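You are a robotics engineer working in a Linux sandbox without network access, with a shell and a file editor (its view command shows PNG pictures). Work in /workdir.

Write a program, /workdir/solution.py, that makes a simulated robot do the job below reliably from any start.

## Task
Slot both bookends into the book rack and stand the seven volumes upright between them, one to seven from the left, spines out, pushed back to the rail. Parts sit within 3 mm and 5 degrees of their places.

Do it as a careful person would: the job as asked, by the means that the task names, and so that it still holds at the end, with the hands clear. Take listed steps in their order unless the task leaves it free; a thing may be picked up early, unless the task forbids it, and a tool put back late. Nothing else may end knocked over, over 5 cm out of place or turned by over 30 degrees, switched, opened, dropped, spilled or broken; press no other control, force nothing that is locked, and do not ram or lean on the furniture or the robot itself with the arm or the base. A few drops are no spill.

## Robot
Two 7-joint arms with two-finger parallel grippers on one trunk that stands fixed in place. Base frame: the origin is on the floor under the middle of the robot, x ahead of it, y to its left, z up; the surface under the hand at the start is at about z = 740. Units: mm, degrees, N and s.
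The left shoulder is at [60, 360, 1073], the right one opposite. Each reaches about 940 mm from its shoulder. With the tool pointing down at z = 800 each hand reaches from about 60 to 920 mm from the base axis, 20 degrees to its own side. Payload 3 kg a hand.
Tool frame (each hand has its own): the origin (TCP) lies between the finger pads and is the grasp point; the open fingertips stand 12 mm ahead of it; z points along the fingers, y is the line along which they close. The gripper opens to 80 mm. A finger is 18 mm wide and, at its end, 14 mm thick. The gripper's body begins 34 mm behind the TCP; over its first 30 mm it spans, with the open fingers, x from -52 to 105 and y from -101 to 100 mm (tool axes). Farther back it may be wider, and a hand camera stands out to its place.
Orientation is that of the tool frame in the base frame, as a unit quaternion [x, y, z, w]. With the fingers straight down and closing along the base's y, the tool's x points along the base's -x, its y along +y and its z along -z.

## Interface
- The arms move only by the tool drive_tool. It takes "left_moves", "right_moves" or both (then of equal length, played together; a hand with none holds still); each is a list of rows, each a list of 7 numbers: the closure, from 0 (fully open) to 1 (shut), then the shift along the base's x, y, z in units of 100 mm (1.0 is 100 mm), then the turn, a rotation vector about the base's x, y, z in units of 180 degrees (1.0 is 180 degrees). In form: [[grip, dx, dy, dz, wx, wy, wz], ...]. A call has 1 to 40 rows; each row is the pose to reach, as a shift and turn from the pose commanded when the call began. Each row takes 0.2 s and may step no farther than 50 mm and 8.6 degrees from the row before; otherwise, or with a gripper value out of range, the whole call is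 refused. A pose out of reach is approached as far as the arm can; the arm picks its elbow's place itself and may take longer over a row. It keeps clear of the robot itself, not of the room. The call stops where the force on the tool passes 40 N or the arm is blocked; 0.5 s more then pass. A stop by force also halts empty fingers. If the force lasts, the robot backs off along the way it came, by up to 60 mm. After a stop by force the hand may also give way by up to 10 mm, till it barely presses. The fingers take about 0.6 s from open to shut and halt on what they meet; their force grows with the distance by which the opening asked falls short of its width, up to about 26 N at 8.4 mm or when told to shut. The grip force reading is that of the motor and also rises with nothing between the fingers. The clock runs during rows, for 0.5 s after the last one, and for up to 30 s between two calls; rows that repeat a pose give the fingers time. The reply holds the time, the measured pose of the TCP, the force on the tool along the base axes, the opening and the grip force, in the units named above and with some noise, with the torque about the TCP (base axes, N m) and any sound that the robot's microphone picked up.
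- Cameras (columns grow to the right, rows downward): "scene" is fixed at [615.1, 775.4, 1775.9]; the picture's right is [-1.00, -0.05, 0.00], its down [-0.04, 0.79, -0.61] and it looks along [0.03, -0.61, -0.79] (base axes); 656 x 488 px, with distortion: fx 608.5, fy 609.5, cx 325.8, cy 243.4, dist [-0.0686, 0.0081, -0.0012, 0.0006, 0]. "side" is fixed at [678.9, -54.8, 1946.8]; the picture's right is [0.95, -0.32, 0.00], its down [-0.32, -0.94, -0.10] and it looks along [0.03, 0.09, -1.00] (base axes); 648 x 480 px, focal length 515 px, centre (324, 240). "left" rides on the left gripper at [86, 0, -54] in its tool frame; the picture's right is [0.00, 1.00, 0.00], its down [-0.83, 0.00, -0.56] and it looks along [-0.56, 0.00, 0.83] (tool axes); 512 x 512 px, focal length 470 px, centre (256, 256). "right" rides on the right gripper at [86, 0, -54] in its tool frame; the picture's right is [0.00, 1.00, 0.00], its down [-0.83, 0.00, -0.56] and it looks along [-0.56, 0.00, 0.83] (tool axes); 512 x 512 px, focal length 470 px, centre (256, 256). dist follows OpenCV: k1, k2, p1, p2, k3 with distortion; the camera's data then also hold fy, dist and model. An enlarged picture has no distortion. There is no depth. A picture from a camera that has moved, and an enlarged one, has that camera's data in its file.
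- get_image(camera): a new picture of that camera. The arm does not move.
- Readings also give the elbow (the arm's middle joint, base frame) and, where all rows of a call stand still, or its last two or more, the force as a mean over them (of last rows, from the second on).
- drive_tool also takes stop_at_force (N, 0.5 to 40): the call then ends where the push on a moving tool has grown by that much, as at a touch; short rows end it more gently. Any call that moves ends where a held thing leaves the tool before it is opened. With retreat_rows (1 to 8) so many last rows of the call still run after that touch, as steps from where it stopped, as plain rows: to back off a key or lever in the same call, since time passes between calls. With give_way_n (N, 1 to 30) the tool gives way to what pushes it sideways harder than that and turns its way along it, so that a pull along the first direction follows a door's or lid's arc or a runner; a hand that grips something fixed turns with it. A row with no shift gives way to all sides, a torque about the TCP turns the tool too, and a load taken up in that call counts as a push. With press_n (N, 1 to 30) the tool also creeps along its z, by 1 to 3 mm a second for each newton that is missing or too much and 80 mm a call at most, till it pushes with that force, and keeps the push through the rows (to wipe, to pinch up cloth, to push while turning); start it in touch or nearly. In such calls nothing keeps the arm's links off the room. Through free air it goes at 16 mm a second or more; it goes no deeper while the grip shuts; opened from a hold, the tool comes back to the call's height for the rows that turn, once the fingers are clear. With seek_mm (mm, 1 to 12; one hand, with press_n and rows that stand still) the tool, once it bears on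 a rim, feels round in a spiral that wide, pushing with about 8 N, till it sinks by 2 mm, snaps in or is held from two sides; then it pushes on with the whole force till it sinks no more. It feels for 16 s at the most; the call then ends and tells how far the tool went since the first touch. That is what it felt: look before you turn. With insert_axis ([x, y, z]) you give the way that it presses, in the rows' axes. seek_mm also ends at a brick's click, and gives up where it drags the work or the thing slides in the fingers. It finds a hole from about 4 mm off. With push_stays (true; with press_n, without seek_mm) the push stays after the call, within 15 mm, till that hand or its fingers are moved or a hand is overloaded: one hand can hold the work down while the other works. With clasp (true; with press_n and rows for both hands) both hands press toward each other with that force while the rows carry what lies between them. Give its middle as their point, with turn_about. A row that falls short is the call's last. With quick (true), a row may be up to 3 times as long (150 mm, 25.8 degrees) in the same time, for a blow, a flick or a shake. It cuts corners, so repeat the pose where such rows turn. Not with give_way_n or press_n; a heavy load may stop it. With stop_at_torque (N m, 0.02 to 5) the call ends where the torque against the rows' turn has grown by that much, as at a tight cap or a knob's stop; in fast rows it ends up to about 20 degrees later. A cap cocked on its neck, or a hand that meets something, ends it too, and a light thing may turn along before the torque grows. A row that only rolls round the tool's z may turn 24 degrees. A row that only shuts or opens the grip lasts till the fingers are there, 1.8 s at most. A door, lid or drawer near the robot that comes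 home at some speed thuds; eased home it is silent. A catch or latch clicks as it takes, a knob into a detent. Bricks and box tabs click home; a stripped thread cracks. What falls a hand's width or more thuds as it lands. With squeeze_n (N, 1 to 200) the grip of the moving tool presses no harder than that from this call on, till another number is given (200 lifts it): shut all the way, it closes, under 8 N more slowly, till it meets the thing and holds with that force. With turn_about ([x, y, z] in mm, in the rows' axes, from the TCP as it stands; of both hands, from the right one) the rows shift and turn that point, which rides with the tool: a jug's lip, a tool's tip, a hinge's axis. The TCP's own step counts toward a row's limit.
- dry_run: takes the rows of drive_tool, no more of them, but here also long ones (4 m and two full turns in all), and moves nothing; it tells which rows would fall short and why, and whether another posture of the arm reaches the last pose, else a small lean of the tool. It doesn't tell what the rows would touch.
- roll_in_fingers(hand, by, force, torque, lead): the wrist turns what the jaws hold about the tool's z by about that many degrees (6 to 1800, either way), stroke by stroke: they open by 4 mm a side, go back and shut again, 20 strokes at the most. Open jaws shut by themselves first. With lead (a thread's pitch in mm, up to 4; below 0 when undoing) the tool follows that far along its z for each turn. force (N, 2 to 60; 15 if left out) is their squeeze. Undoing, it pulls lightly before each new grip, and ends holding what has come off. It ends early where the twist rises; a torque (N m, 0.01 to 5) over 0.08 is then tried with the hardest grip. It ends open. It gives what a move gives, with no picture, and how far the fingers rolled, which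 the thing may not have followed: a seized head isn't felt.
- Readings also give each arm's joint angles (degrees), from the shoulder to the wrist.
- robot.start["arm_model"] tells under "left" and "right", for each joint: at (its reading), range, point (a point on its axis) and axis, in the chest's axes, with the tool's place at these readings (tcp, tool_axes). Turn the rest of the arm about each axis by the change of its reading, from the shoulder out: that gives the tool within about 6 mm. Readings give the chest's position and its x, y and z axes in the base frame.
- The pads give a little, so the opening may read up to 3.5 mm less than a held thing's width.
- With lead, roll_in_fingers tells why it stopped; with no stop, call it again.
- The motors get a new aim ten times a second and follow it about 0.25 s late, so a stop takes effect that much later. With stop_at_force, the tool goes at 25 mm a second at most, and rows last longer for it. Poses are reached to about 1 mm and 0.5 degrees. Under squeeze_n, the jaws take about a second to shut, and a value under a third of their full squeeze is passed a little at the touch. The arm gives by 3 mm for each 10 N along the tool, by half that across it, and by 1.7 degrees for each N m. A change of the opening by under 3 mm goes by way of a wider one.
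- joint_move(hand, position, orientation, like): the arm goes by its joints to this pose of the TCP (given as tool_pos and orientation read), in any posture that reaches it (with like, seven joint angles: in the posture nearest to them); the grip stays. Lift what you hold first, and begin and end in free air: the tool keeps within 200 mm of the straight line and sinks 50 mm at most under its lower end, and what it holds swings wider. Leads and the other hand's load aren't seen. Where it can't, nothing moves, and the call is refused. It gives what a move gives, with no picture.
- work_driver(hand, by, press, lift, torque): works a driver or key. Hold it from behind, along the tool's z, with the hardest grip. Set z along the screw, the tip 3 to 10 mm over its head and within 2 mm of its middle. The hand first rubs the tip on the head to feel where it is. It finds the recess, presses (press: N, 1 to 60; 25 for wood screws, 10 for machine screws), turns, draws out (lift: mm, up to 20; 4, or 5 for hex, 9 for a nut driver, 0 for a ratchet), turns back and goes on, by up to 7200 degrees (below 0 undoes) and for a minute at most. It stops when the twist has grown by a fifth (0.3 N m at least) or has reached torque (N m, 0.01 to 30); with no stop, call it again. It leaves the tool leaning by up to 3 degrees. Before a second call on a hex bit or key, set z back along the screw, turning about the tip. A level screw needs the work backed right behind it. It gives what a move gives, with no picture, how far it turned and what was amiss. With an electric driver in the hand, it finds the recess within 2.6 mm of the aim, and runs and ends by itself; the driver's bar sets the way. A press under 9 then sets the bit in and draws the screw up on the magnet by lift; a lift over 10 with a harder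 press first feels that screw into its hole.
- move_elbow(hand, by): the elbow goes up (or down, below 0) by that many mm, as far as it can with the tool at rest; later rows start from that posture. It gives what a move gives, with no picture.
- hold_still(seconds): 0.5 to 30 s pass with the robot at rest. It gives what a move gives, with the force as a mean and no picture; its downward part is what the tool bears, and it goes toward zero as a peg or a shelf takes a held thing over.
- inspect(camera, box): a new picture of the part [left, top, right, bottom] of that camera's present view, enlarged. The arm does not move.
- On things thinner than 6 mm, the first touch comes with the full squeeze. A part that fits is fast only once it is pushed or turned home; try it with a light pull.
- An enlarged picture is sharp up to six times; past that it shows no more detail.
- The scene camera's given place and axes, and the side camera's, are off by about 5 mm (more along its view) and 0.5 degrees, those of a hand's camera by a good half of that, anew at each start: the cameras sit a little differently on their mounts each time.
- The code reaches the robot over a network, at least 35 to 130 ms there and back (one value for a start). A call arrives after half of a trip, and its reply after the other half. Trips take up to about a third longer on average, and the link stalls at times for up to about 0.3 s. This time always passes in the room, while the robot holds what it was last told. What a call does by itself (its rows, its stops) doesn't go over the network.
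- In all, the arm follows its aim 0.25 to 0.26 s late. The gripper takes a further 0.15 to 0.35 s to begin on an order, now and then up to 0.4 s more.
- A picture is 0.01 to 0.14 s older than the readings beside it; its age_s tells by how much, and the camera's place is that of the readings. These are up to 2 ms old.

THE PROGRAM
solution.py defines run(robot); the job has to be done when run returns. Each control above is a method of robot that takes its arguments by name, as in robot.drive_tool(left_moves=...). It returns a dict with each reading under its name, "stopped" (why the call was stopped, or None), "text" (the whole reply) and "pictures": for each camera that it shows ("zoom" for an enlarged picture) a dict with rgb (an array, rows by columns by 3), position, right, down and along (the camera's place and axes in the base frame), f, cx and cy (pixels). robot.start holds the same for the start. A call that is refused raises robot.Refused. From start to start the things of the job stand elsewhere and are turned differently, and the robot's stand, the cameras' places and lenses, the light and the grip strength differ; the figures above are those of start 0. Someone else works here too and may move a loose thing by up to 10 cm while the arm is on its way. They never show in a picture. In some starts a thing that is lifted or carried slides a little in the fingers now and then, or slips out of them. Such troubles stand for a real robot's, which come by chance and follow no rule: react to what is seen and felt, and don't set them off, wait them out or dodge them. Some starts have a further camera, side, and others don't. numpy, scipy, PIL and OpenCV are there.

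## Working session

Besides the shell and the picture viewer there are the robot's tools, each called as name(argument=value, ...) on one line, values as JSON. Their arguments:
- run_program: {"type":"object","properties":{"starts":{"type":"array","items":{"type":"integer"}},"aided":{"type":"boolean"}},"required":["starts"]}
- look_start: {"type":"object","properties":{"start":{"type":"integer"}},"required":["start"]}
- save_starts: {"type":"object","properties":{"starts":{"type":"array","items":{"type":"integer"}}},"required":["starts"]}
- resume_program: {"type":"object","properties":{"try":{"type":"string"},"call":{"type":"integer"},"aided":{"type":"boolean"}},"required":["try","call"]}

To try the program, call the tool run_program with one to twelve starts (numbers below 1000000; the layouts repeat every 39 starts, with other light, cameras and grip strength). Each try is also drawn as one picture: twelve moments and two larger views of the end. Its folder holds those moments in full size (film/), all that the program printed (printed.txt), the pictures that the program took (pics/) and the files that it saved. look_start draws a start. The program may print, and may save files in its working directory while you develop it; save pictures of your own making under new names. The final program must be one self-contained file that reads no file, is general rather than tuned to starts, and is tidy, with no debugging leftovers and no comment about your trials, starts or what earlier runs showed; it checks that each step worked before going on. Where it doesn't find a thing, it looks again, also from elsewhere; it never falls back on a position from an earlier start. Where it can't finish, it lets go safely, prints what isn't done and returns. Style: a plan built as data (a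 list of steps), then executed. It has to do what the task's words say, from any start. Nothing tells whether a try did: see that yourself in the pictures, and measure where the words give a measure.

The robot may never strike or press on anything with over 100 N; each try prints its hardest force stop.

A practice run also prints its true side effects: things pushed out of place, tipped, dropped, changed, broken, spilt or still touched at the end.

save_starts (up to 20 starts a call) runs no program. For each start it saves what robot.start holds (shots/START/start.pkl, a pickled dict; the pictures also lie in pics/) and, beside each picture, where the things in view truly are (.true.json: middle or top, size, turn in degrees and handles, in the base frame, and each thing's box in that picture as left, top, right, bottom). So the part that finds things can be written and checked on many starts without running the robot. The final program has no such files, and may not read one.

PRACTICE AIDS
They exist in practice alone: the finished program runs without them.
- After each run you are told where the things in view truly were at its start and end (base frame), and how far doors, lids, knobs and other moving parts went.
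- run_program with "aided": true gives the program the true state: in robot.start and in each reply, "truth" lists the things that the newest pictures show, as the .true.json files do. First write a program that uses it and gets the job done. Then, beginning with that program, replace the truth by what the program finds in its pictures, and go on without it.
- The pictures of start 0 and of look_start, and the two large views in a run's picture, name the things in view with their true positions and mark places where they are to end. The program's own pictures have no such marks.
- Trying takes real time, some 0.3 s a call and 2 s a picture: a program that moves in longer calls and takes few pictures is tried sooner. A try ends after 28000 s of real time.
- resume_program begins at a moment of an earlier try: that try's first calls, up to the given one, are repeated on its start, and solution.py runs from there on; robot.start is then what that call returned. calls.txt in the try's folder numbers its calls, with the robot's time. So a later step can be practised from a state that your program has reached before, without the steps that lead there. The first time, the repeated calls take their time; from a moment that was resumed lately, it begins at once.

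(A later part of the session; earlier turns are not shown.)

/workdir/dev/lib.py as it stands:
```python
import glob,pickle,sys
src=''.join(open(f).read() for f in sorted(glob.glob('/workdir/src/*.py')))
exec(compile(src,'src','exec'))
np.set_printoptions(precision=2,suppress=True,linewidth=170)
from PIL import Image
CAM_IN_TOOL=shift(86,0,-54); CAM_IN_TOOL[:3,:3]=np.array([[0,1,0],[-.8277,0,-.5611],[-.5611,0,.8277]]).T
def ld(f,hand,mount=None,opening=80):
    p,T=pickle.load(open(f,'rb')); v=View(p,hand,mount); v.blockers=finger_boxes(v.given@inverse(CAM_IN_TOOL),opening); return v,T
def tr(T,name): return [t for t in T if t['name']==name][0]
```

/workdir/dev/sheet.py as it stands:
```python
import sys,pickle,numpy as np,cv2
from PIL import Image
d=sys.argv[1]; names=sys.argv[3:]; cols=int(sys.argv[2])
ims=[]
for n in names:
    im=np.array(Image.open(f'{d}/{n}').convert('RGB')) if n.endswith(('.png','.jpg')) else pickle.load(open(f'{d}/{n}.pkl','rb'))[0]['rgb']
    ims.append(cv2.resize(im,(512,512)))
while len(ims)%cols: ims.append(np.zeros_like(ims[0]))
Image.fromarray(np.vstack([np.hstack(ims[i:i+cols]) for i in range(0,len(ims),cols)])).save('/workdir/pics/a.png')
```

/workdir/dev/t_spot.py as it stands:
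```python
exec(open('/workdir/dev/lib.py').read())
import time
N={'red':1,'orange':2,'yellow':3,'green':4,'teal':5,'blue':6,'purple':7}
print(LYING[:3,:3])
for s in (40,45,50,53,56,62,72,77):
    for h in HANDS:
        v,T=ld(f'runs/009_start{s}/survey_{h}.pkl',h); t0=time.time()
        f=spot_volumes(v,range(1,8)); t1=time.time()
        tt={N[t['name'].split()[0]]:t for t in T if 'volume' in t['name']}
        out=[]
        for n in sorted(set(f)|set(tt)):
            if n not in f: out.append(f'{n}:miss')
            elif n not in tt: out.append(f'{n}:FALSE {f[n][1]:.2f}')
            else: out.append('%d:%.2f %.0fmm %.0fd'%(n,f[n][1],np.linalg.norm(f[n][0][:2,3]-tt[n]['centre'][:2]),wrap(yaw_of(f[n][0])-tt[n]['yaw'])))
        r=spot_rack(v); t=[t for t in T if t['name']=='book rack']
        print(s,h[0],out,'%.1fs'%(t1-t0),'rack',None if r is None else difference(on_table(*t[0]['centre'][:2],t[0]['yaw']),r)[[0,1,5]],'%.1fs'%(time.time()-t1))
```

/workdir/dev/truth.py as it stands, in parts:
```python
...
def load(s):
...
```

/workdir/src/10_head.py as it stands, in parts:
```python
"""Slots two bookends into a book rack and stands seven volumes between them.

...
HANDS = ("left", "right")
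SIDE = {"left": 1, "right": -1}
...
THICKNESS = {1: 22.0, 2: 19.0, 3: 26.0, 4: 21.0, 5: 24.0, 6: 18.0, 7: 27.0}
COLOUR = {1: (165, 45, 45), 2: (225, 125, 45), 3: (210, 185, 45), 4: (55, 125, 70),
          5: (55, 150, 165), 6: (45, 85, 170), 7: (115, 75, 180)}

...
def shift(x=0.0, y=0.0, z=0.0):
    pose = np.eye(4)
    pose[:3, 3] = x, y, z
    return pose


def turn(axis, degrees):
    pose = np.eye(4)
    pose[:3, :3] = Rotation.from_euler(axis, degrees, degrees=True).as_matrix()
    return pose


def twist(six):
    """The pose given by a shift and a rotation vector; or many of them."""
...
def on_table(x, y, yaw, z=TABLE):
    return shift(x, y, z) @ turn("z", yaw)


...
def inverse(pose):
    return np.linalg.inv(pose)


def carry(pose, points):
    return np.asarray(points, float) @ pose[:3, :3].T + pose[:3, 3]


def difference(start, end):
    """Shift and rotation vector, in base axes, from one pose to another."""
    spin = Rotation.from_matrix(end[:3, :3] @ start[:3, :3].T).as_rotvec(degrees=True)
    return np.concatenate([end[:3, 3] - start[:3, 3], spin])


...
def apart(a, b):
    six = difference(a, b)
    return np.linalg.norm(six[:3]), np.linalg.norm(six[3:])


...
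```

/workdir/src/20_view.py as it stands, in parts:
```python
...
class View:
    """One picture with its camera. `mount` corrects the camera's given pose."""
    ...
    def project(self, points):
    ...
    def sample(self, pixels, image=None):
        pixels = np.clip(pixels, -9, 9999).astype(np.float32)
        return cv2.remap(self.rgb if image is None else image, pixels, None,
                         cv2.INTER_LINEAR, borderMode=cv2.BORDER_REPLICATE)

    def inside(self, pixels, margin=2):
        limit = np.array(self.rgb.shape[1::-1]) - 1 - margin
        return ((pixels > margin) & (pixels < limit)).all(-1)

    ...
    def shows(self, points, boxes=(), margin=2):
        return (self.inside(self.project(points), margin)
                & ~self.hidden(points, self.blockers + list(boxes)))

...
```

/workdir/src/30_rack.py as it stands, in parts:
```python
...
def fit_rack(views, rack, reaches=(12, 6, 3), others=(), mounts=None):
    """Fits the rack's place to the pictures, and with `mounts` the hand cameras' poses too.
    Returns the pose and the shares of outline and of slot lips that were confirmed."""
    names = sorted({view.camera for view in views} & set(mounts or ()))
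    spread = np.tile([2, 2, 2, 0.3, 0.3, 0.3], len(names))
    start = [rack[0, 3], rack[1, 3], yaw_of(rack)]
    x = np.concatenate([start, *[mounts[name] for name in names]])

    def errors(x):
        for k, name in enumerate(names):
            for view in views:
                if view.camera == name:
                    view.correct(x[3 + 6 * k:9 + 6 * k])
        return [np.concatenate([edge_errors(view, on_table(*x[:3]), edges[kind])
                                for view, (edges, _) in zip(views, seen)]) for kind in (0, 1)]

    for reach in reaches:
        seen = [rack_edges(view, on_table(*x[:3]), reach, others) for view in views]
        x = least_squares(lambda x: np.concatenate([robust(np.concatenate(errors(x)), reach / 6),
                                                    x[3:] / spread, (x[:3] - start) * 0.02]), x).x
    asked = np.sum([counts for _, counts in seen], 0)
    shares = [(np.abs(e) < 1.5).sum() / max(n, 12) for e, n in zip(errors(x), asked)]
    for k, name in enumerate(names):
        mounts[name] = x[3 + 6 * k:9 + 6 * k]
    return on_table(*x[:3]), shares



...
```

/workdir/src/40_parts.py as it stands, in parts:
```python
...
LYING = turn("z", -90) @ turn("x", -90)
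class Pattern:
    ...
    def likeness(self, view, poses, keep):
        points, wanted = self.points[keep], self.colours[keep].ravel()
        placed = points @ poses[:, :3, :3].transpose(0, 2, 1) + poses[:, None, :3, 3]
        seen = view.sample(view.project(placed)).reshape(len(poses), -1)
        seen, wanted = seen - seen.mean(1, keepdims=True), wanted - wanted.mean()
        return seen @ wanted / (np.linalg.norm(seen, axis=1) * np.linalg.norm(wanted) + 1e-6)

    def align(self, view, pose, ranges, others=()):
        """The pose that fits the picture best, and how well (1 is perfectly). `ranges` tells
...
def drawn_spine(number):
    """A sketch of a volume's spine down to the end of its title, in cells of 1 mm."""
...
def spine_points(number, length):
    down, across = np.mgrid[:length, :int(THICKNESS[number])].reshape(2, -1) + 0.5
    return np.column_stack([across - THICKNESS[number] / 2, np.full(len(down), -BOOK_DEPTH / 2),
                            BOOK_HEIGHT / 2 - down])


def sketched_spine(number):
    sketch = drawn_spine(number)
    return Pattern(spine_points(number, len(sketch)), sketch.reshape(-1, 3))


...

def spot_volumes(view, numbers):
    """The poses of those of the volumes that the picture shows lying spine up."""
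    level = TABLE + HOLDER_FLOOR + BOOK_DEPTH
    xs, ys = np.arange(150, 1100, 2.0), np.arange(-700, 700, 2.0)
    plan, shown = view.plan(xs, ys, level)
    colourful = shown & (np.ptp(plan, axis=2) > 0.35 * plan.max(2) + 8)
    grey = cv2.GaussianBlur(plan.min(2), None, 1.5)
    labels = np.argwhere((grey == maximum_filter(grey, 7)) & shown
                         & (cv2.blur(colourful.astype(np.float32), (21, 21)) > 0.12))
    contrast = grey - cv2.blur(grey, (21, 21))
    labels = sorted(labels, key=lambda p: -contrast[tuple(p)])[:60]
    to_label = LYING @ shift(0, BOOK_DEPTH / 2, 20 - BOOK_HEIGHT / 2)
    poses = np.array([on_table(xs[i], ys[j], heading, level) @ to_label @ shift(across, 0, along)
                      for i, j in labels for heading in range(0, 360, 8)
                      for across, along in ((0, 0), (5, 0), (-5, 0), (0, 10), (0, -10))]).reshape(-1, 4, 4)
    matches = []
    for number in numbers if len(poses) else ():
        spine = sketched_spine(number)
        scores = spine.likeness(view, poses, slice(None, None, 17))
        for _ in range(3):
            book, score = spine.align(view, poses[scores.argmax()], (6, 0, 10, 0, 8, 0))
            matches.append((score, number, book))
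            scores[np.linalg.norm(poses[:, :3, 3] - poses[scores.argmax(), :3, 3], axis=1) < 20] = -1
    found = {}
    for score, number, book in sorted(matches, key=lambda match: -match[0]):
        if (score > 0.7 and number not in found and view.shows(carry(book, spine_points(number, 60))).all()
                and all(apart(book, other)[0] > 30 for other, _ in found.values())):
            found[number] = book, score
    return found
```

```bash
cd /workdir; python - <<'E'
p='/workdir/src/40_parts.py'; s=open(p).read()
a=s.index('def spot_volumes')
s=s[:a]+'''def spine_guesses(view, count=14, cell=2.0):
    """Poses of volumes lying spine up where the picture has something like a label and title."""
    level = TABLE + HOLDER_FLOOR + BOOK_DEPTH
    xs, ys = np.arange(150, 1100, cell), np.arange(-700, 700, cell)
    plan, shown = view.plan(xs, ys, level)
    if not shown.any():
        return []
    rows, columns = shown.any(1), shown.any(0)
    xs, ys, white = xs[rows], ys[columns], (plan.min(2) * shown)[rows][:, columns]
    sketch = np.mean([cv2.resize(drawn_spine(n).min(2), (22, 112)) for n in (2, 4, 5, 6, 7)], 0)
    sketch = cv2.GaussianBlur(np.pad(sketch, ((0, 0), (4, 4)), "edge"), None, 1.0)
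    u, v = np.meshgrid(*[np.arange(-28, 29) * cell] * 2, indexing="ij")
    headings, scores = np.arange(0, 360, 6), []
    for heading in np.radians(headings):
        down = 55.5 - u * np.cos(heading) - v * np.sin(heading)
        across = 14.5 + u * np.sin(heading) - v * np.cos(heading)
        inside = np.float32((np.abs(down - 55.5) < 55) & (np.abs(across - 14.5) < 12))
        kernel = cv2.remap(sketch, np.float32(across), np.float32(down), cv2.INTER_LINEAR)
        kernel = (kernel - np.average(kernel, weights=inside)) * inside
        total, square = (cv2.filter2D(white ** power, -1, inside) for power in (1, 2))
        spread = np.sqrt(np.maximum(square - total ** 2 / inside.sum(), 0) + 60 * inside.sum())
        scores.append(cv2.filter2D(white, -1, np.float32(kernel / np.linalg.norm(kernel))) / spread)
    best, which = np.max(scores, 0), np.argmax(scores, 0)
    peaks = np.argwhere((best == maximum_filter(best, 9)) & (best > 0.5))
    peaks = sorted(peaks, key=lambda p: -best[tuple(p)])[:count]
    return [on_table(xs[i], ys[j], headings[which[i, j]], level) @ LYING
            @ shift(0, BOOK_DEPTH / 2, 56 - BOOK_HEIGHT / 2) for i, j in peaks]


def spot_volumes(view):
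    """The poses of the volumes that the picture shows lying spine up, by number."""
    spines = {number: sketched_spine(number) for number in THICKNESS}
    matches = []
    for guess in spine_guesses(view):
        likely = sorted(spines, key=lambda n: -spines[n].likeness(view, guess[None], slice(None))[0])
        for number in likely[:2]:
            book, score = spines[number].align(view, guess, (2, 0, 4, 0, 4, 0))
            if score > 0.72 and view.shows(carry(book, spine_points(number, 100))).all():
                matches.append((score, number, book))
    found = {}
    for score, number, book in sorted(matches, key=lambda match: -match[0]):
        if number not in found and all(apart(book, other[0])[0] > 30 for other in found.values()):
            found[number] = book, score
    return found
'''
s=s.replace('''        points, wanted = self.points[keep], self.colours[keep].ravel()
        placed = points @ poses[:, :3, :3].transpose(0, 2, 1) + poses[:, None, :3, 3]
        seen = view.sample(view.project(placed)).reshape(len(poses), -1)
        seen, wanted = seen - seen.mean(1, keepdims=True), wanted - wanted.mean()
        return seen @ wanted / (np.linalg.norm(seen, axis=1) * np.linalg.norm(wanted) + 1e-6)
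''','''        """For each pose, how well the picture correlates with the pattern; the mean hue
        counts for less than the markings."""
        placed = self.points[keep] @ poses[:, :3, :3].transpose(0, 2, 1) + poses[:, None, :3, 3]
        both = np.concatenate([self.colours[None, keep], view.sample(view.project(placed))])
        mean = both.mean(1, keepdims=True)
        both = (both - 0.5 * (mean + mean.mean(2, keepdims=True))).reshape(len(both), -1)
        both /= np.linalg.norm(both, axis=1, keepdims=True) + 1e-6
        return both[1:] @ both[0]
''')
open(p,'w').write(s)
E
sed -i 's/spot_volumes(v,range(1,8))/spot_volumes(v)/; s/if n not in f: out.append(f.{n}:miss.)/if n not in f: out+=[f"{n}:MISS"] if (n in (2,5,7))==(h=="left") else []/' dev/t_spot.py; python dev/t_spot.py
```

```text
[[ 0.  0.  1.]
 [-1.  0.  0.]
 [ 0. -1.  0.]]
40 l ['2:0.84 3mm -0d', '5:0.86 3mm -0d', '7:0.88 3mm 0d'] 6.9s rack [-0.93  2.84 -0.29] 0.4s
40 r ['1:0.86 6mm -1d', '3:MISS', '4:0.77 6mm -1d', '6:0.80 7mm -1d'] 6.4s rack None 0.9s
45 l ['2:0.85 1mm -0d', '5:0.87 1mm 0d', '7:0.89 1mm 0d'] 6.5s rack [-1.84 -0.16  0.43] 0.4s
45 r ['1:0.87 6mm 0d', '3:MISS', '4:0.77 6mm -0d', '6:0.82 6mm 0d'] 6.5s rack None 0.7s
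50 l ['2:0.82 2mm 0d', '5:0.81 2mm -0d', '7:0.83 2mm 0d'] 5.6s rack [-0.56  2.43  0.24] 0.6s
50 r ['1:MISS', '3:MISS', '4:MISS', '6:MISS'] 5.6s rack [0.77 1.38 0.44] 0.3s
53 l ['2:MISS', '5:MISS', '6:0.74 432mm -28d', '7:MISS'] 4.7s rack None 0.4s
53 r ['1:0.87 3mm 1d', '3:MISS', '4:MISS', '6:0.82 3mm 0d'] 6.6s rack [-12.95   0.02  -1.22] 0.5s
56 l ['2:0.82 5mm 0d', '5:0.84 4mm 0d', '7:0.85 5mm 0d'] 5.8s rack None 0.5s
56 r ['1:MISS', '3:MISS', '4:MISS', '6:MISS'] 6.6s rack None 0.5s
62 l ['2:0.82 6mm 0d', '5:0.84 5mm 0d', '7:0.85 6mm 0d'] 6.7s rack None 0.7s
62 r ['1:MISS', '3:MISS', '4:MISS', '6:MISS'] 6.2s rack None 0.6s
72 l ['2:0.85 2mm -0d', '5:0.85 2mm -0d', '7:0.88 3mm -0d'] 7.3s rack [ 0.51 -2.6  -0.22] 0.7s
72 r ['1:0.88 5mm 0d', '3:MISS', '4:0.78 5mm 1d', '6:0.83 5mm 0d'] 7.4s rack None 0.9s
77 l ['2:MISS', '5:MISS', '7:MISS'] 7.5s rack None 0.8s
77 r ['1:0.88 3mm 0d', '3:MISS', '4:MISS', '6:0.81 4mm -0d'] 7.1s rack [-2.74  2.34 -0.48] 0.6s
```

```bash
cd /workdir; python dev/sheet.py runs 4 009_start50/survey_right 009_start53/survey_left 009_start56/survey_right 009_start62/survey_right 009_start77/survey_left 009_start77/survey_right 009_start53/survey_right 009_start62/survey_left; python -c "
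from PIL import Image
i=Image.open('/workdir/pics/a.png'); i.resize((1536,768),Image.LANCZOS).save('/workdir/pics/a.png')"
```

```text
(no output)
```

View /workdir/pics/a.png

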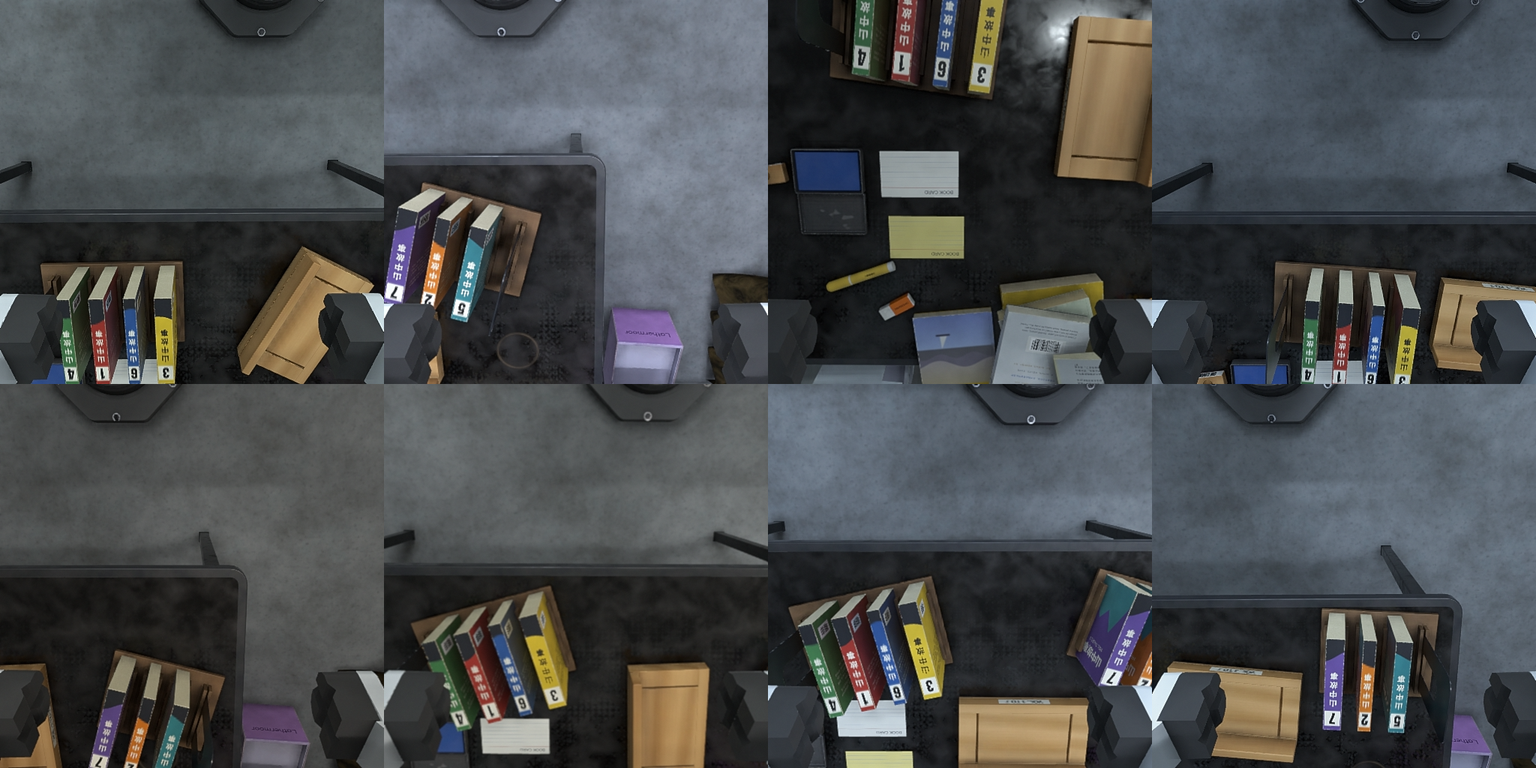

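```bash
cd /workdir; python - <<'E'
p='/workdir/src/40_parts.py'; s=open(p).read()
a=s.index('def spine_guesses')
s=s[:a]+'''def digit_marks(view, level, count=50, cell=1.5):
    """The places on a level plane where the picture has a dark mark on a white ground."""
    xs, ys = np.arange(150, 1100, cell), np.arange(-700, 700, cell)
    plan, shown = view.plan(xs, ys, level)
    white = plan.min(2) * shown
    disc = cv2.getStructuringElement(cv2.MORPH_ELLIPSE, (9, 9))
    marks = cv2.GaussianBlur(cv2.morphologyEx(white, cv2.MORPH_BLACKHAT, disc), None, 4 / cell)
    peaks = np.argwhere((marks == maximum_filter(marks, 7)) & (marks > 8) & shown)
    return [(xs[i], ys[j]) for i, j in sorted(peaks, key=lambda p: -marks[tuple(p)])[:count]]


def spot_volumes(view):
    """The poses of the volumes that the picture shows lying spine up, by number."""
    level = TABLE + HOLDER_FLOOR + BOOK_DEPTH
    spines = {number: sketched_spine(number) for number in THICKNESS}
    around = np.array([turn("z", heading) @ LYING @ shift(0, BOOK_DEPTH / 2, 20.5 - BOOK_HEIGHT / 2)
                       for heading in range(0, 360, 5)])
    matches = []
    for x, y in digit_marks(view, level):
        poses = shift(x, y, level) @ around
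        rough = {n: spine.likeness(view, poses, slice(None, None, 17)) for n, spine in spines.items()}
        for number in sorted(rough, key=lambda n: -rough[n].max())[:2]:
            if rough[number].max() > 0.5:
                book, score = spines[number].align(view, poses[rough[number].argmax()], (2, 0, 4, 0, 4, 0))
                if score > 0.7 and view.shows(carry(book, spine_points(number, 100))).mean() > 0.9:
                    matches.append((score, number, book))
    found = {}
    for score, number, book in sorted(matches, key=lambda match: -match[0]):
        if number not in found and all(apart(book, other[0])[0] > 30 for other in found.values()):
            found[number] = book, score
    return found
'''
open(p,'w').write(s)
E
python dev/t_spot.py
```

```text
[[ 0.  0.  1.]
 [-1.  0.  0.]
 [ 0. -1.  0.]]
40 l ['2:MISS', '5:0.86 3mm -0d', '7:0.88 3mm 0d'] 3.4s rack [-0.93  2.84 -0.29] 0.5s
40 r ['1:0.86 6mm -0d', '3:0.88 7mm -0d', '4:0.77 6mm -1d', '6:0.80 7mm -1d'] 2.9s rack None 0.8s
45 l ['2:0.85 1mm 0d', '5:0.87 1mm -0d', '7:0.89 0mm 0d'] 3.1s rack [-1.84 -0.16  0.43] 0.6s
45 r ['1:0.87 6mm 0d', '3:0.88 6mm 0d', '4:0.77 6mm -0d', '6:0.82 6mm 0d'] 2.9s rack None 0.8s
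50 l ['2:MISS', '5:0.81 2mm -0d', '7:0.83 2mm 0d'] 2.7s rack [-0.56  2.43  0.24] 0.5s
50 r ['1:0.86 2mm 0d', '3:0.87 1mm 0d', '4:MISS', '6:0.79 2mm -0d'] 2.2s rack [0.77 1.38 0.44] 0.5s
53 l ['2:MISS', '5:0.86 1mm 0d', '7:MISS'] 2.5s rack None 0.6s
53 r ['1:0.87 3mm 1d', '3:0.89 3mm 0d', '4:MISS', '6:MISS'] 2.5s rack [-12.95   0.02  -1.22] 0.5s
56 l ['2:MISS', '5:0.84 4mm 0d', '7:MISS'] 2.9s rack None 0.6s
56 r ['1:MISS', '3:0.88 3mm 0d', '4:MISS', '6:MISS'] 2.2s rack None 0.5s
62 l ['2:MISS', '5:0.84 5mm 0d', '7:0.85 6mm 0d'] 2.0s rack None 0.7s
62 r ['1:MISS', '3:MISS', '4:0.76 2mm 0d', '6:MISS'] 2.9s rack None 0.5s
72 l ['2:MISS', '5:0.85 2mm -0d', '7:0.88 3mm -0d'] 2.5s rack [ 0.51 -2.6  -0.22] 0.5s
72 r ['1:0.88 5mm 0d', '3:0.88 4mm 0d', '4:0.78 5mm 1d', '6:0.83 5mm 0d'] 2.6s rack None 0.4s
77 l ['2:MISS', '5:MISS', '7:MISS'] 1.2s rack None 0.6s
77 r ['1:MISS', '3:0.90 3mm -0d', '4:MISS', '6:0.81 4mm -0d'] 2.4s rack [-2.74  2.34 -0.48] 0.6s
```

```bash
cd /workdir; cat > dev/t_dbg.py <<'E'
exec(open('/workdir/dev/lib.py').read())
M=pickle.load(open('dev/mounts009.pkl','rb'))
N={'red':1,'orange':2,'yellow':3,'green':4,'teal':5,'blue':6,'purple':7}
ims=[]
for s in (40,50,53,77):
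    for h in HANDS:
        v,T=ld(f'runs/009_start{s}/survey_{h}.pkl',h,M[s][h]); mk=np.array(digit_marks(v,853,200))
        for t in T:
            if 'volume' not in t['name']: continue
            n=N[t['name'].split()[0]]
            if (n in (2,5,7))!=(h=='left'): continue
            b=on_table(*t['centre'][:2],t['yaw']+90,800.5)@LYING; c=carry(b,[0,-52.5,54.5])
            d=np.linalg.norm(mk-c[:2],axis=1); i=d.argmin()
            print(s,n,'rank',i,len(mk),(mk[i]-c[:2]),'like %.2f'%sketched_spine(n).likeness(v,b[None],slice(None))[0], v.shows(c[None]))
E
python dev/t_dbg.py
cat > dev/t_tex.py <<'E'
exec(open('/workdir/dev/lib.py').read())
M=pickle.load(open('dev/mounts009.pkl','rb'))
N={'red':1,'orange':2,'yellow':3,'green':4,'teal':5,'blue':6,'purple':7}
ims=[];s=40
for n,(f,h) in {1:('red','right'),2:('orange','left'),3:('yellow','right'),4:('red','right'),5:('orange','left'),6:('red','right'),7:('purple','left')}.items():
    v,T=ld(f'runs/009_start{s}/book_{f}.pkl',h,M[s][h],40)
    t=[t for t in T if 'volume' in t['name'] and N[t['name'].split()[0]]==n][0]
    b=on_table(*t['centre'][:2],t['yaw']+90,800.5)@LYING
    b2,sc=sketched_spine(n).align(v,b,(2,0,4,0,4,0)); print(n,sc,difference(b,b2))
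    d,a=np.mgrid[-2:116:.25,-15:15:.25]; P=np.stack([a,np.full_like(a,-52.5),75-d],-1)
    ims.append(v.sample(v.project(carry(b2,P))))
    sk=cv2.resize(drawn_spine(n),None,fx=4,fy=4); z=np.zeros_like(ims[-1]); o=(120-sk.shape[1])//2; z[8:8+448,o:o+sk.shape[1]]=sk; ims.append(z)
Image.fromarray(np.hstack(ims).astype(np.uint8)).save('pics/a.png')
E
python dev/t_tex.py
```

```text
40 5 rank 0 68 [-0.79 -1.25] like 0.76 [ True]
40 2 rank 1 68 [ 3.21 -0.25] like 0.80 [ True]
40 7 rank 2 68 [ 5.21 -0.75] like 0.87 [ True]
40 3 rank 2 76 [-1.5 -2.1] like 0.73 [ True]
40 6 rank 0 76 [-0.5 -0.6] like 0.60 [ True]
40 1 rank 7 76 [ 2.5 -2.1] like 0.80 [ True]
40 4 rank 1 76 [ 0.5 -0.6] like 0.71 [ True]
50 5 rank 0 72 [0.51 1.55] like 0.74 [ True]
50 2 rank 1 72 [ 2.51 -0.45] like 0.75 [ True]
50 7 rank 2 72 [4.01 0.55] like 0.67 [ True]
50 3 rank 2 77 [-1.99 -0.45] like 0.83 [ True]
50 6 rank 0 77 [-1.99  0.55] like 0.77 [ True]
50 1 rank 5 77 [1.51 0.05] like 0.82 [ True]
50 4 rank 1 77 [ 0.01 -0.45] like 0.74 [ True]
53 5 rank 0 81 [0.11 1.02] like 0.76 [ True]
53 2 rank 9 81 [-31.89  10.52] like 0.58 [False]
53 7 rank 2 81 [-17.89   6.02] like 0.59 [False]
53 3 rank 1 91 [2.19 0.67] like 0.81 [ True]
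53 6 rank 0 91 [-1.31  0.67] like 0.65 [ True]
53 1 rank 5 91 [2.69 2.17] like 0.67 [ True]
53 4 rank 28 91 [-2.81  3.67] like 0.66 [False]
77 5 rank 2 43 [-32.64   8.61] like 0.29 [False]
77 2 rank 4 43 [-18.14   3.11] like 0.60 [False]
77 7 rank 0 43 [-2.14  0.61] like 0.77 [ True]
77 3 rank 3 55 [-1.89 -1.52] like 0.87 [ True]
77 6 rank 0 55 [-0.89  0.48] like 0.76 [ True]
77 1 rank 1 55 [14.61  3.98] like 0.86 [ True]
77 4 rank 2 55 [ 3.11 -0.02] like 0.69 [ True]
1 0.7767230272293091 [-0.39  0.97  0.    0.   -0.   -0.75]
2 0.794642984867096 [ 0.19 -0.74  0.   -0.   -0.    0.31]
3 0.7541895508766174 [-0.4   0.59  0.    0.   -0.   -0.44]
4 0.6498817205429077 [-0.13  0.66  0.    0.   -0.   -0.56]
5 0.8275533318519592 [ 0.98 -0.48  0.    0.    0.   -0.06]
6 0.7630900740623474 [ 0.22  0.15  0.    0.   -0.   -0.69]
7 0.8174643516540527 [ 0.06  0.07  0.   -0.   -0.    0.06]
```

View /workdir/pics/a.png

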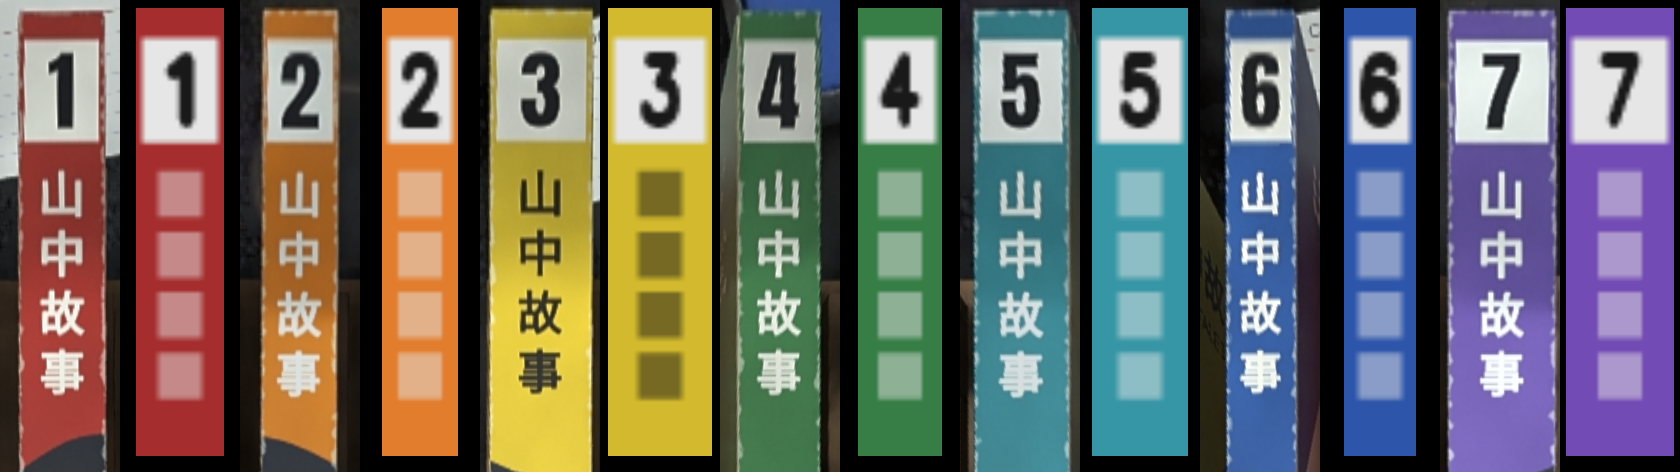

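```bash
cd /workdir; cat > src/40_parts.py <<'E'


# ---------------------------------------------------------------- seeing volumes and bookends

LYING = turn("z", -90) @ turn("x", -90)
SPINE_LEVEL = TABLE + HOLDER_FLOOR + BOOK_DEPTH


class Pattern:
    """What a flat face looks like: points in its thing's frame, each with a colour.
    It holds no detail finer than `blur` mm."""

    def __init__(self, points, colours, blur):
        self.points, self.colours, self.blur = points, np.asarray(colours, np.float32), blur

    def likeness(self, view, image, poses, keep):
        """For each pose, how well the picture correlates with the pattern; the mean hue
        counts for less than the markings."""
        placed = self.points[keep] @ poses[:, :3, :3].transpose(0, 2, 1) + poses[:, None, :3, 3]
        both = np.concatenate([self.colours[None, keep], view.sample(view.project(placed), image)])
        mean = both.mean(1, keepdims=True)
        both = (both - 0.5 * (mean + mean.mean(2, keepdims=True))).reshape(len(both), -1)
        both /= np.linalg.norm(both, axis=1, keepdims=True) + 1e-6
        return both[1:] @ both[0]

    def align(self, view, pose, ranges, others=()):
        """The pose that fits the picture best, and how well (1 is perfectly). `ranges` tells
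        how far it may be shifted along, and turned about, each of its own axes."""
        placed, ranges = carry(pose, self.points), np.asarray(ranges, float)
        keep = view.shows(placed, others)
        if keep.mean() < 0.2:
            return pose, 0.0
        few = keep & (np.random.default_rng(0).random(len(keep)) < 400 / keep.sum())
        offsets = np.array(list(itertools.product(
            *[np.linspace(-r, r, 2 * int(np.ceil(r / 2)) + 1) for r in ranges])))
        image = view.softened(1.5, placed[keep].mean(0))
        scores = np.concatenate([self.likeness(view, image, pose @ twist(part), few)
                                 for part in np.array_split(offsets, len(offsets) // 2000 + 1)])
        best, step = offsets[scores.argmax()], 1.0
        keep &= view.shows(carry(pose @ twist(best), self.points), others)
        image = view.softened(self.blur, placed[keep].mean(0))
        moves = np.array(list(itertools.product(*[(0, -1, 1) if r else (0,) for r in ranges])))
        while step > 0.05:
            tried = np.clip(best + step * moves, -1.5 * ranges, 1.5 * ranges)
            scores = self.likeness(view, image, pose @ twist(tried), keep)
            best, step = tried[scores.argmax()], step if scores.max() > scores[0] + 1e-5 else step / 2
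        return pose @ twist(best), float(scores.max())


def spine_points(number, length):
    down, across = np.mgrid[:length, :int(THICKNESS[number])].reshape(2, -1) + 0.5
    return np.column_stack([across - THICKNESS[number] / 2, np.full(len(down), -BOOK_DEPTH / 2),
                            BOOK_HEIGHT / 2 - down])


def sketched_spine(number):
    """A drawing of a volume's spine: its colour, its numbered label and its title."""
    middle = int(2 * THICKNESS[number])
    image = np.full((440, 2 * middle, 3), COLOUR[number], np.float32)
    image[30:135, 6:-6] = 220
    digit = np.zeros((160, 160), np.uint8)
    cv2.putText(digit, str(number), (30, 120), cv2.FONT_HERSHEY_SIMPLEX, 3, 1, 12)
    digit = cv2.dilate(digit, np.ones((3, 11), np.uint8))
    left, top, across, down = cv2.boundingRect(digit)
    half = 14 if number == 1 else 20
    digit = cv2.resize(digit[top:top + down, left:left + across], (2 * half, 76))
    image[44:120, middle - half:middle + half][digit > 0] = 25
    ink = 25 if sum(COLOUR[number]) > 420 else 220
    for top, cover in ((163, 0.4), (224, 0.45), (284, 0.55), (345, 0.6)):
        letter = image[top:top + 46, middle - 22:middle + 22]
        letter += cover * (ink - letter)
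    image = cv2.resize(cv2.GaussianBlur(image, None, 5), None, fx=0.25, fy=0.25, interpolation=cv2.INTER_AREA)
    return Pattern(spine_points(number, len(image)), image.reshape(-1, 3), 1.3)


def photographed_spine(view, number, book):
    points = spine_points(number, int(BOOK_HEIGHT))
    points = points[view.shows(carry(book, points))]
    placed = carry(book, points)
    return Pattern(points, view.sample(view.project(placed)[None], view.softened(0.5, placed.mean(0)))[0], 0.5)


def digit_marks(view, count=50, cell=1.5):
    """The places, at the height of a lying volume's spine, that are dark on a white ground."""
    xs, ys = np.arange(150, 1100, cell), np.arange(-700, 700, cell)
    plan, shown = view.plan(xs, ys, SPINE_LEVEL)
    disc = cv2.getStructuringElement(cv2.MORPH_ELLIPSE, (9, 9))
    marks = cv2.GaussianBlur(cv2.morphologyEx(plan.min(2) * shown, cv2.MORPH_BLACKHAT, disc), None, 4 / cell)
    peaks = np.argwhere((marks == maximum_filter(marks, 7)) & (marks > 8) & shown)
    return [(xs[i], ys[j], SPINE_LEVEL) for i, j in sorted(peaks, key=lambda p: -marks[tuple(p)])[:count]]


def spot_volumes(view):
    """The poses of the volumes that the picture shows lying spine up, by number."""
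    spines = {number: sketched_spine(number) for number in THICKNESS}
    around = np.array([turn("z", heading) @ LYING @ shift(0, BOOK_DEPTH / 2, down - BOOK_HEIGHT / 2)
                       for heading in range(0, 360, 5) for down in (17, 21.5)])
    matches = []
    for mark in digit_marks(view):
        poses, image = shift(*mark) @ around, view.softened(1.5, mark)
        rough = {n: spine.likeness(view, image, poses, slice(None, None, 17)) for n, spine in spines.items()}
        for number in sorted(rough, key=lambda n: -rough[n].max())[:2]:
            if rough[number].max() > 0.55:
                book, score = spines[number].align(view, poses[rough[number].argmax()], (2, 0, 4, 0, 4, 0))
                if score > 0.78 and view.shows(carry(book, spines[number].points)).mean() > 0.8:
                    matches.append((score, number, book))
    found = {}
    for score, number, book in sorted(matches, key=lambda match: -match[0]):
        if number not in found and all(apart(book, other[0])[0] > 30 for other in found.values()):
            found[number] = book, score
    return found
E
python - <<'E'
p='/workdir/src/20_view.py'; s=open(p).read()
s=s.replace('''    def inside(self''','''    def softened(self, blur, place):
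        """The picture blurred by so many mm at that place's distance."""
        return cv2.GaussianBlur(self.rgb, None, blur * self.focal[0] / np.linalg.norm(place - self.eye))

    def inside(self''')
open(p,'w').write(s)
E
python dev/t_spot.py
cat > dev/t_close.py <<'E'
exec(open('/workdir/dev/lib.py').read())
M=pickle.load(open('dev/mounts009.pkl','rb'))
N={'red':1,'orange':2,'yellow':3,'green':4,'teal':5,'blue':6,'purple':7}
for s in M:
  o=[]
  for n,(f,h) in {1:('red','right'),2:('orange','left'),3:('yellow','right'),4:('red','right'),5:('orange','left'),6:('red','right'),7:('purple','left')}.items():
    v,T=ld(f'runs/009_start{s}/book_{f}.pkl',h,M[s][h],40)
    t=[t for t in T if 'volume' in t['name'] and N[t['name'].split()[0]]==n][0]
    b=on_table(*t['centre'][:2],t['yaw']+90,800.5)@LYING
    b2,sc=sketched_spine(n).align(v,b,(8,0,8,0,4,0)); d=difference(np.eye(4),inverse(b)@b2)
    o.append('%.2f/%.2f(%.1f %.1f)'%(sc,max(sketched_spine(m).align(v,b,(2,0,2,0,2,0))[1] for m in range(1,8) if m!=n),d[0],d[2]))
  print(s,*o)
E
python dev/t_close.py
```

```text
[[ 0.  0.  1.]
 [-1.  0.  0.]
 [ 0. -1.  0.]]
40 l ['2:0.88 3mm -0d', '5:0.89 3mm -0d', '7:0.92 3mm 0d'] 2.9s rack [-0.93  2.84 -0.29] 0.3s
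40 r ['1:0.94 6mm -0d', '3:0.93 7mm -0d', '4:0.92 6mm -1d', '6:0.87 7mm -1d'] 2.8s rack None 0.6s
45 l ['2:0.89 1mm 0d', '5:0.91 1mm 0d', '7:0.93 1mm 0d'] 2.7s rack [-1.84 -0.16  0.43] 0.3s
45 r ['1:0.93 6mm 0d', '3:0.93 6mm 0d', '4:0.91 5mm 0d', '6:0.88 5mm 0d'] 2.7s rack None 0.5s
50 l ['2:0.88 2mm 0d', '5:0.87 2mm 0d', '7:0.91 2mm 0d'] 2.5s rack [-0.56  2.43  0.24] 0.5s
50 r ['1:0.93 3mm 0d', '3:0.94 2mm -0d', '4:MISS', '6:0.86 2mm -0d'] 3.5s rack [0.77 1.38 0.44] 0.5s
53 l ['2:MISS', '5:0.89 1mm 0d', '7:MISS'] 3.3s rack None 0.5s
53 r ['1:0.92 3mm 1d', '3:0.94 3mm 0d', '4:MISS', '6:0.88 3mm 0d'] 3.7s rack [-12.95   0.02  -1.22] 0.6s
56 l ['2:0.84 4mm 0d', '5:0.88 4mm 0d', '7:0.90 5mm 1d'] 4.0s rack None 0.5s
56 r ['1:0.94 3mm 0d', '3:0.92 3mm 0d', '4:MISS', '6:0.87 2mm 0d'] 3.8s rack None 0.5s
62 l ['2:0.86 5mm 0d', '5:0.87 5mm 0d', '7:0.90 6mm 0d'] 3.8s rack None 0.7s
62 r ['1:0.93 2mm 1d', '3:0.92 3mm 1d', '4:0.90 2mm 0d', '6:MISS'] 2.9s rack None 0.4s
72 l ['2:0.88 2mm -0d', '5:0.86 2mm -0d', '7:0.89 3mm -0d'] 3.4s rack [ 0.51 -2.6  -0.22] 0.5s
72 r ['1:0.93 5mm 0d', '3:0.92 4mm 0d', '4:0.87 5mm 0d', '6:0.87 5mm 0d'] 3.2s rack None 0.4s
77 l ['2:MISS', '5:MISS', '7:0.90 4mm -0d'] 2.3s rack None 0.8s
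77 r ['1:MISS', '3:0.92 4mm -1d', '4:MISS', '6:0.83 4mm -1d'] 3.0s rack [-2.74  2.34 -0.48] 0.5s
40 0.88/0.67(-0.6 -0.6) 0.82/0.69(0.5 0.1) 0.81/0.59(-0.4 -0.3) 0.81/0.63(-1.1 -0.2) 0.87/0.80(0.9 0.9) 0.85/0.63(-0.1 0.3) 0.86/0.67(0.3 0.0)
45 0.88/0.67(0.2 0.2) 0.85/0.70(0.2 0.0) 0.82/0.56(0.4 0.9) 0.79/0.62(0.4 0.4) 0.88/0.82(0.5 0.6) 0.86/0.63(1.1 0.8) 0.88/0.68(0.3 0.8)
50 0.91/0.67(-0.9 -0.2) 0.85/0.68(-0.4 -0.4) 0.90/0.59(-0.5 -0.4) 0.90/0.65(-1.1 0.6) 0.84/0.78(-0.4 -0.4) 0.87/0.66(-0.4 0.0) 0.86/0.67(-0.5 0.5)
53 0.92/0.67(-0.4 -0.1) 0.78/0.57(0.3 -0.8) 0.91/0.58(-0.2 0.1) 0.89/0.66(-0.6 0.8) 0.83/0.80(0.6 -0.5) 0.88/0.65(0.1 0.1) 0.80/0.67(-0.1 -0.2)
56 0.88/0.65(0.1 -0.2) 0.79/0.62(-0.1 -0.6) 0.87/0.59(-0.1 -0.0) 0.75/0.59(-0.3 -0.6) 0.77/0.76(0.5 0.0) 0.85/0.61(0.0 -0.6) 0.82/0.69(-0.4 -1.2)
62 0.91/0.66(0.2 -0.4) 0.82/0.68(-0.3 -0.9) 0.90/0.56(-0.4 0.0) 0.88/0.66(-0.1 -0.1) 0.85/0.81(0.2 -1.3) 0.88/0.65(-0.4 0.1) 0.87/0.68(-0.4 -1.2)
72 0.91/0.66(-0.5 -1.0) 0.82/0.65(-0.7 -0.4) 0.86/0.58(-0.2 -0.7) 0.86/0.62(-1.2 -0.7) 0.83/0.79(-0.4 -0.8) 0.87/0.65(0.1 -1.2) 0.85/0.69(-0.3 0.2)
77 0.90/0.64(-0.6 -0.3) 0.77/0.57(-0.0 -0.3) 0.91/0.61(-1.0 0.1) 0.90/0.67(-0.8 0.2) 0.79/0.75(0.2 -0.2) 0.85/0.67(-0.4 -0.6) 0.77/0.64(0.4 -0.2)
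```

```bash
cd /workdir; python - <<'E'
p='/workdir/src/40_parts.py'; s=open(p).read()
s=s.replace('''        """For each pose, how well the picture correlates with the pattern; the mean hue
        counts for less than the markings."""''','''        """For each pose, how well the picture correlates with the pattern once its whites
        are made neutral. The mean hue counts for less than the markings."""''')
s=s.replace('''        mean = both.mean(1, keepdims=True)
''','''        whiteness = both[0].min(1) ** 4
        both /= (whiteness @ both)[:, None] / whiteness.sum() + 1
        mean = both.mean(1, keepdims=True)
''')
open(p,'w').write(s)
E
sed -i 's/5: (55, 150, 165)/5: (55, 145, 155)/; s/2: (225, 125, 45)/2: (215, 120, 45)/' src/10_head.py
python dev/t_close.py
cat > dev/t_tex2.py <<'E'
exec(open('/workdir/dev/lib.py').read())
M=pickle.load(open('dev/mounts009.pkl','rb'))
ims=[]
for s in (40,50,53,77):
  for h in HANDS:
    v,T=ld(f'runs/009_start{s}/end_{h}.pkl',h,M[s][h])
    t=[t for t in T if 'bookend' in t['name'] and t['centre'][1]*SIDE[h]>0][0]
    b=on_table(*t['centre'][:2],t['yaw'],830.5)
    d,a=np.mgrid[-20:180:.5,-70:70:.5]; P=np.stack([np.full_like(a,0),a,82.5-d],-1)
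    im=v.sample(v.project(carry(b,P))); im=255*(im/255)**.7; im[::20,::20]=(255,0,0); ims.append(im)
Image.fromarray(np.vstack([np.hstack(ims[:4]),np.hstack(ims[4:])]).astype(np.uint8)).save('pics/a.png')
E
python dev/t_tex2.py
```

```text
40 0.88/0.70(-0.6 -0.6) 0.84/0.70(0.5 0.2) 0.81/0.55(-0.4 -0.3) 0.81/0.68(-1.1 -0.2) 0.88/0.82(0.8 1.0) 0.86/0.65(-0.1 0.4) 0.87/0.67(0.3 0.0)
45 0.89/0.71(0.2 0.2) 0.86/0.70(0.2 0.1) 0.82/0.53(0.4 0.9) 0.79/0.67(0.4 0.4) 0.89/0.83(0.5 0.7) 0.87/0.65(1.1 0.8) 0.89/0.68(0.3 0.8)
50 0.91/0.71(-0.9 -0.2) 0.86/0.69(-0.4 -0.4) 0.90/0.57(-0.5 -0.4) 0.90/0.70(-1.1 0.6) 0.86/0.81(-0.4 -0.4) 0.87/0.68(-0.4 0.0) 0.87/0.68(-0.5 0.5)
53 0.92/0.69(-0.4 -0.1) 0.78/0.57(0.3 -0.8) 0.92/0.57(-0.2 0.1) 0.89/0.70(-0.6 0.8) 0.84/0.81(0.6 -0.5) 0.88/0.69(0.1 0.1) 0.80/0.66(-0.1 -0.2)
56 0.88/0.69(0.1 -0.2) 0.81/0.63(-0.1 -0.6) 0.88/0.57(-0.1 -0.0) 0.75/0.64(-0.3 -0.6) 0.76/0.76(0.4 0.0) 0.85/0.63(0.0 -0.6) 0.83/0.68(-0.4 -1.2)
62 0.92/0.71(0.2 -0.4) 0.84/0.69(-0.4 -0.8) 0.90/0.56(-0.4 0.0) 0.88/0.70(-0.1 -0.1) 0.86/0.81(0.2 -1.2) 0.88/0.69(-0.5 0.2) 0.87/0.68(-0.4 -1.2)
72 0.91/0.70(-0.5 -1.0) 0.83/0.66(-0.7 -0.4) 0.86/0.56(-0.2 -0.7) 0.86/0.67(-1.2 -0.7) 0.85/0.81(-0.4 -0.8) 0.87/0.68(0.1 -1.2) 0.86/0.70(-0.3 0.3)
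77 0.90/0.68(-0.6 -0.3) 0.77/0.58(-0.0 -0.2) 0.91/0.58(-1.0 0.1) 0.90/0.69(-0.8 0.2) 0.81/0.79(0.2 -0.2) 0.86/0.67(-0.5 -0.6) 0.79/0.67(0.4 -0.2)
```

View /workdir/pics/a.png

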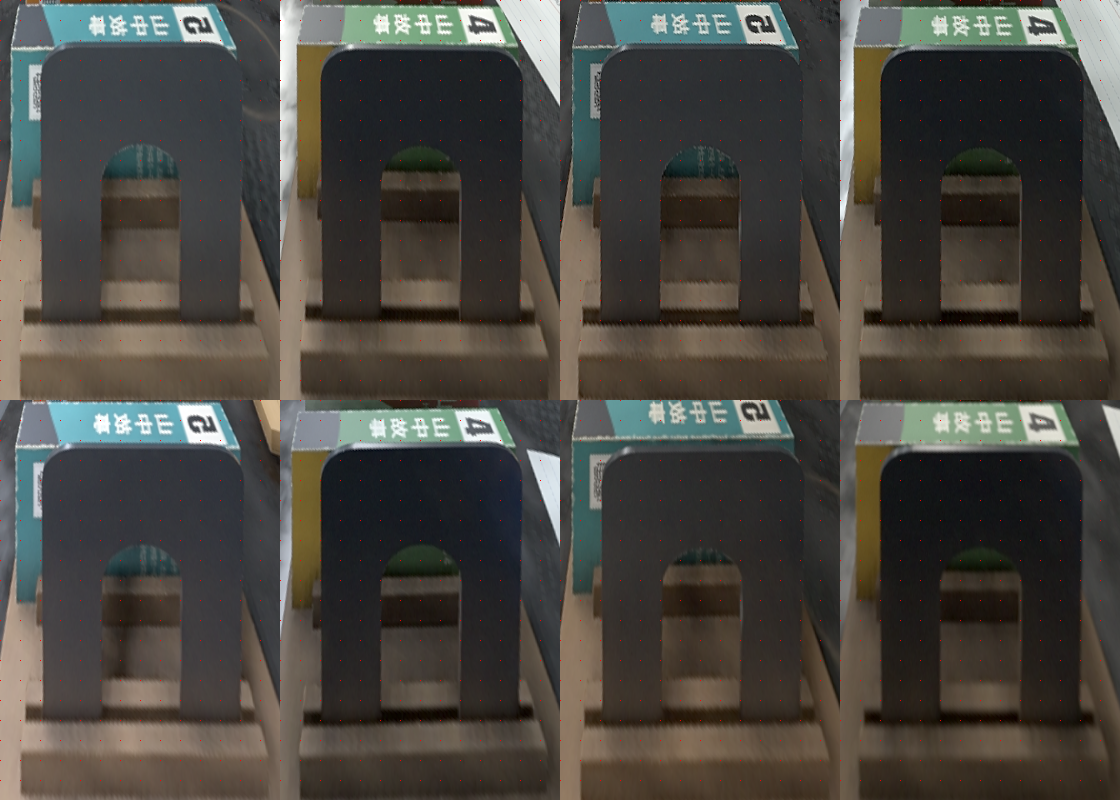

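```bash
cd /workdir; cat > dev/t_clut.py <<'E'
exec(open('/workdir/dev/lib.py').read())
sys.path.insert(0,'dev'); from truth import load
ims=[]
for s in map(int,sys.argv[1:]):
    t,st=load(s); r=t['book rack']; R=on_table(*r['centre'][:2],r['yaw'])
    pair=[]
    for cam in ('side','scene'):
        v=View(st['pictures'][cam],cam); c=v.project(carry(R,[0,60,40]))
        k=170*v.focal[0]/np.linalg.norm(R[:3,3]-v.eye)*1.3
        M=np.array([[190/k,0,190-c[0]*190/k],[0,190/k,190-c[1]*190/k]])
        im=cv2.warpAffine(v.rgb,M,(380,380),flags=cv2.INTER_CUBIC); im=np.ascontiguousarray((255*(np.clip(im,0,255)/255)**.7).astype(np.uint8))
        q=v.project(carry(R,[[-25,-39,91],[25,-39,91],[25,161,91],[-25,161,91]]))@M[:,:2].T+M[:,2]
        cv2.polylines(im,[q.astype(np.int32)],True,(255,0,255),1); cv2.putText(im,str(s),(5,25),0,.8,(255,255,0),2); pair.append(im)
    ims.append(np.hstack(pair))
Image.fromarray(np.vstack([np.hstack(ims[i:i+2]) for i in range(0,len(ims),2)])).save('pics/a.png')
E
python dev/t_clut.py 14 12 34 20 10 24
```

```text
(no output)
```

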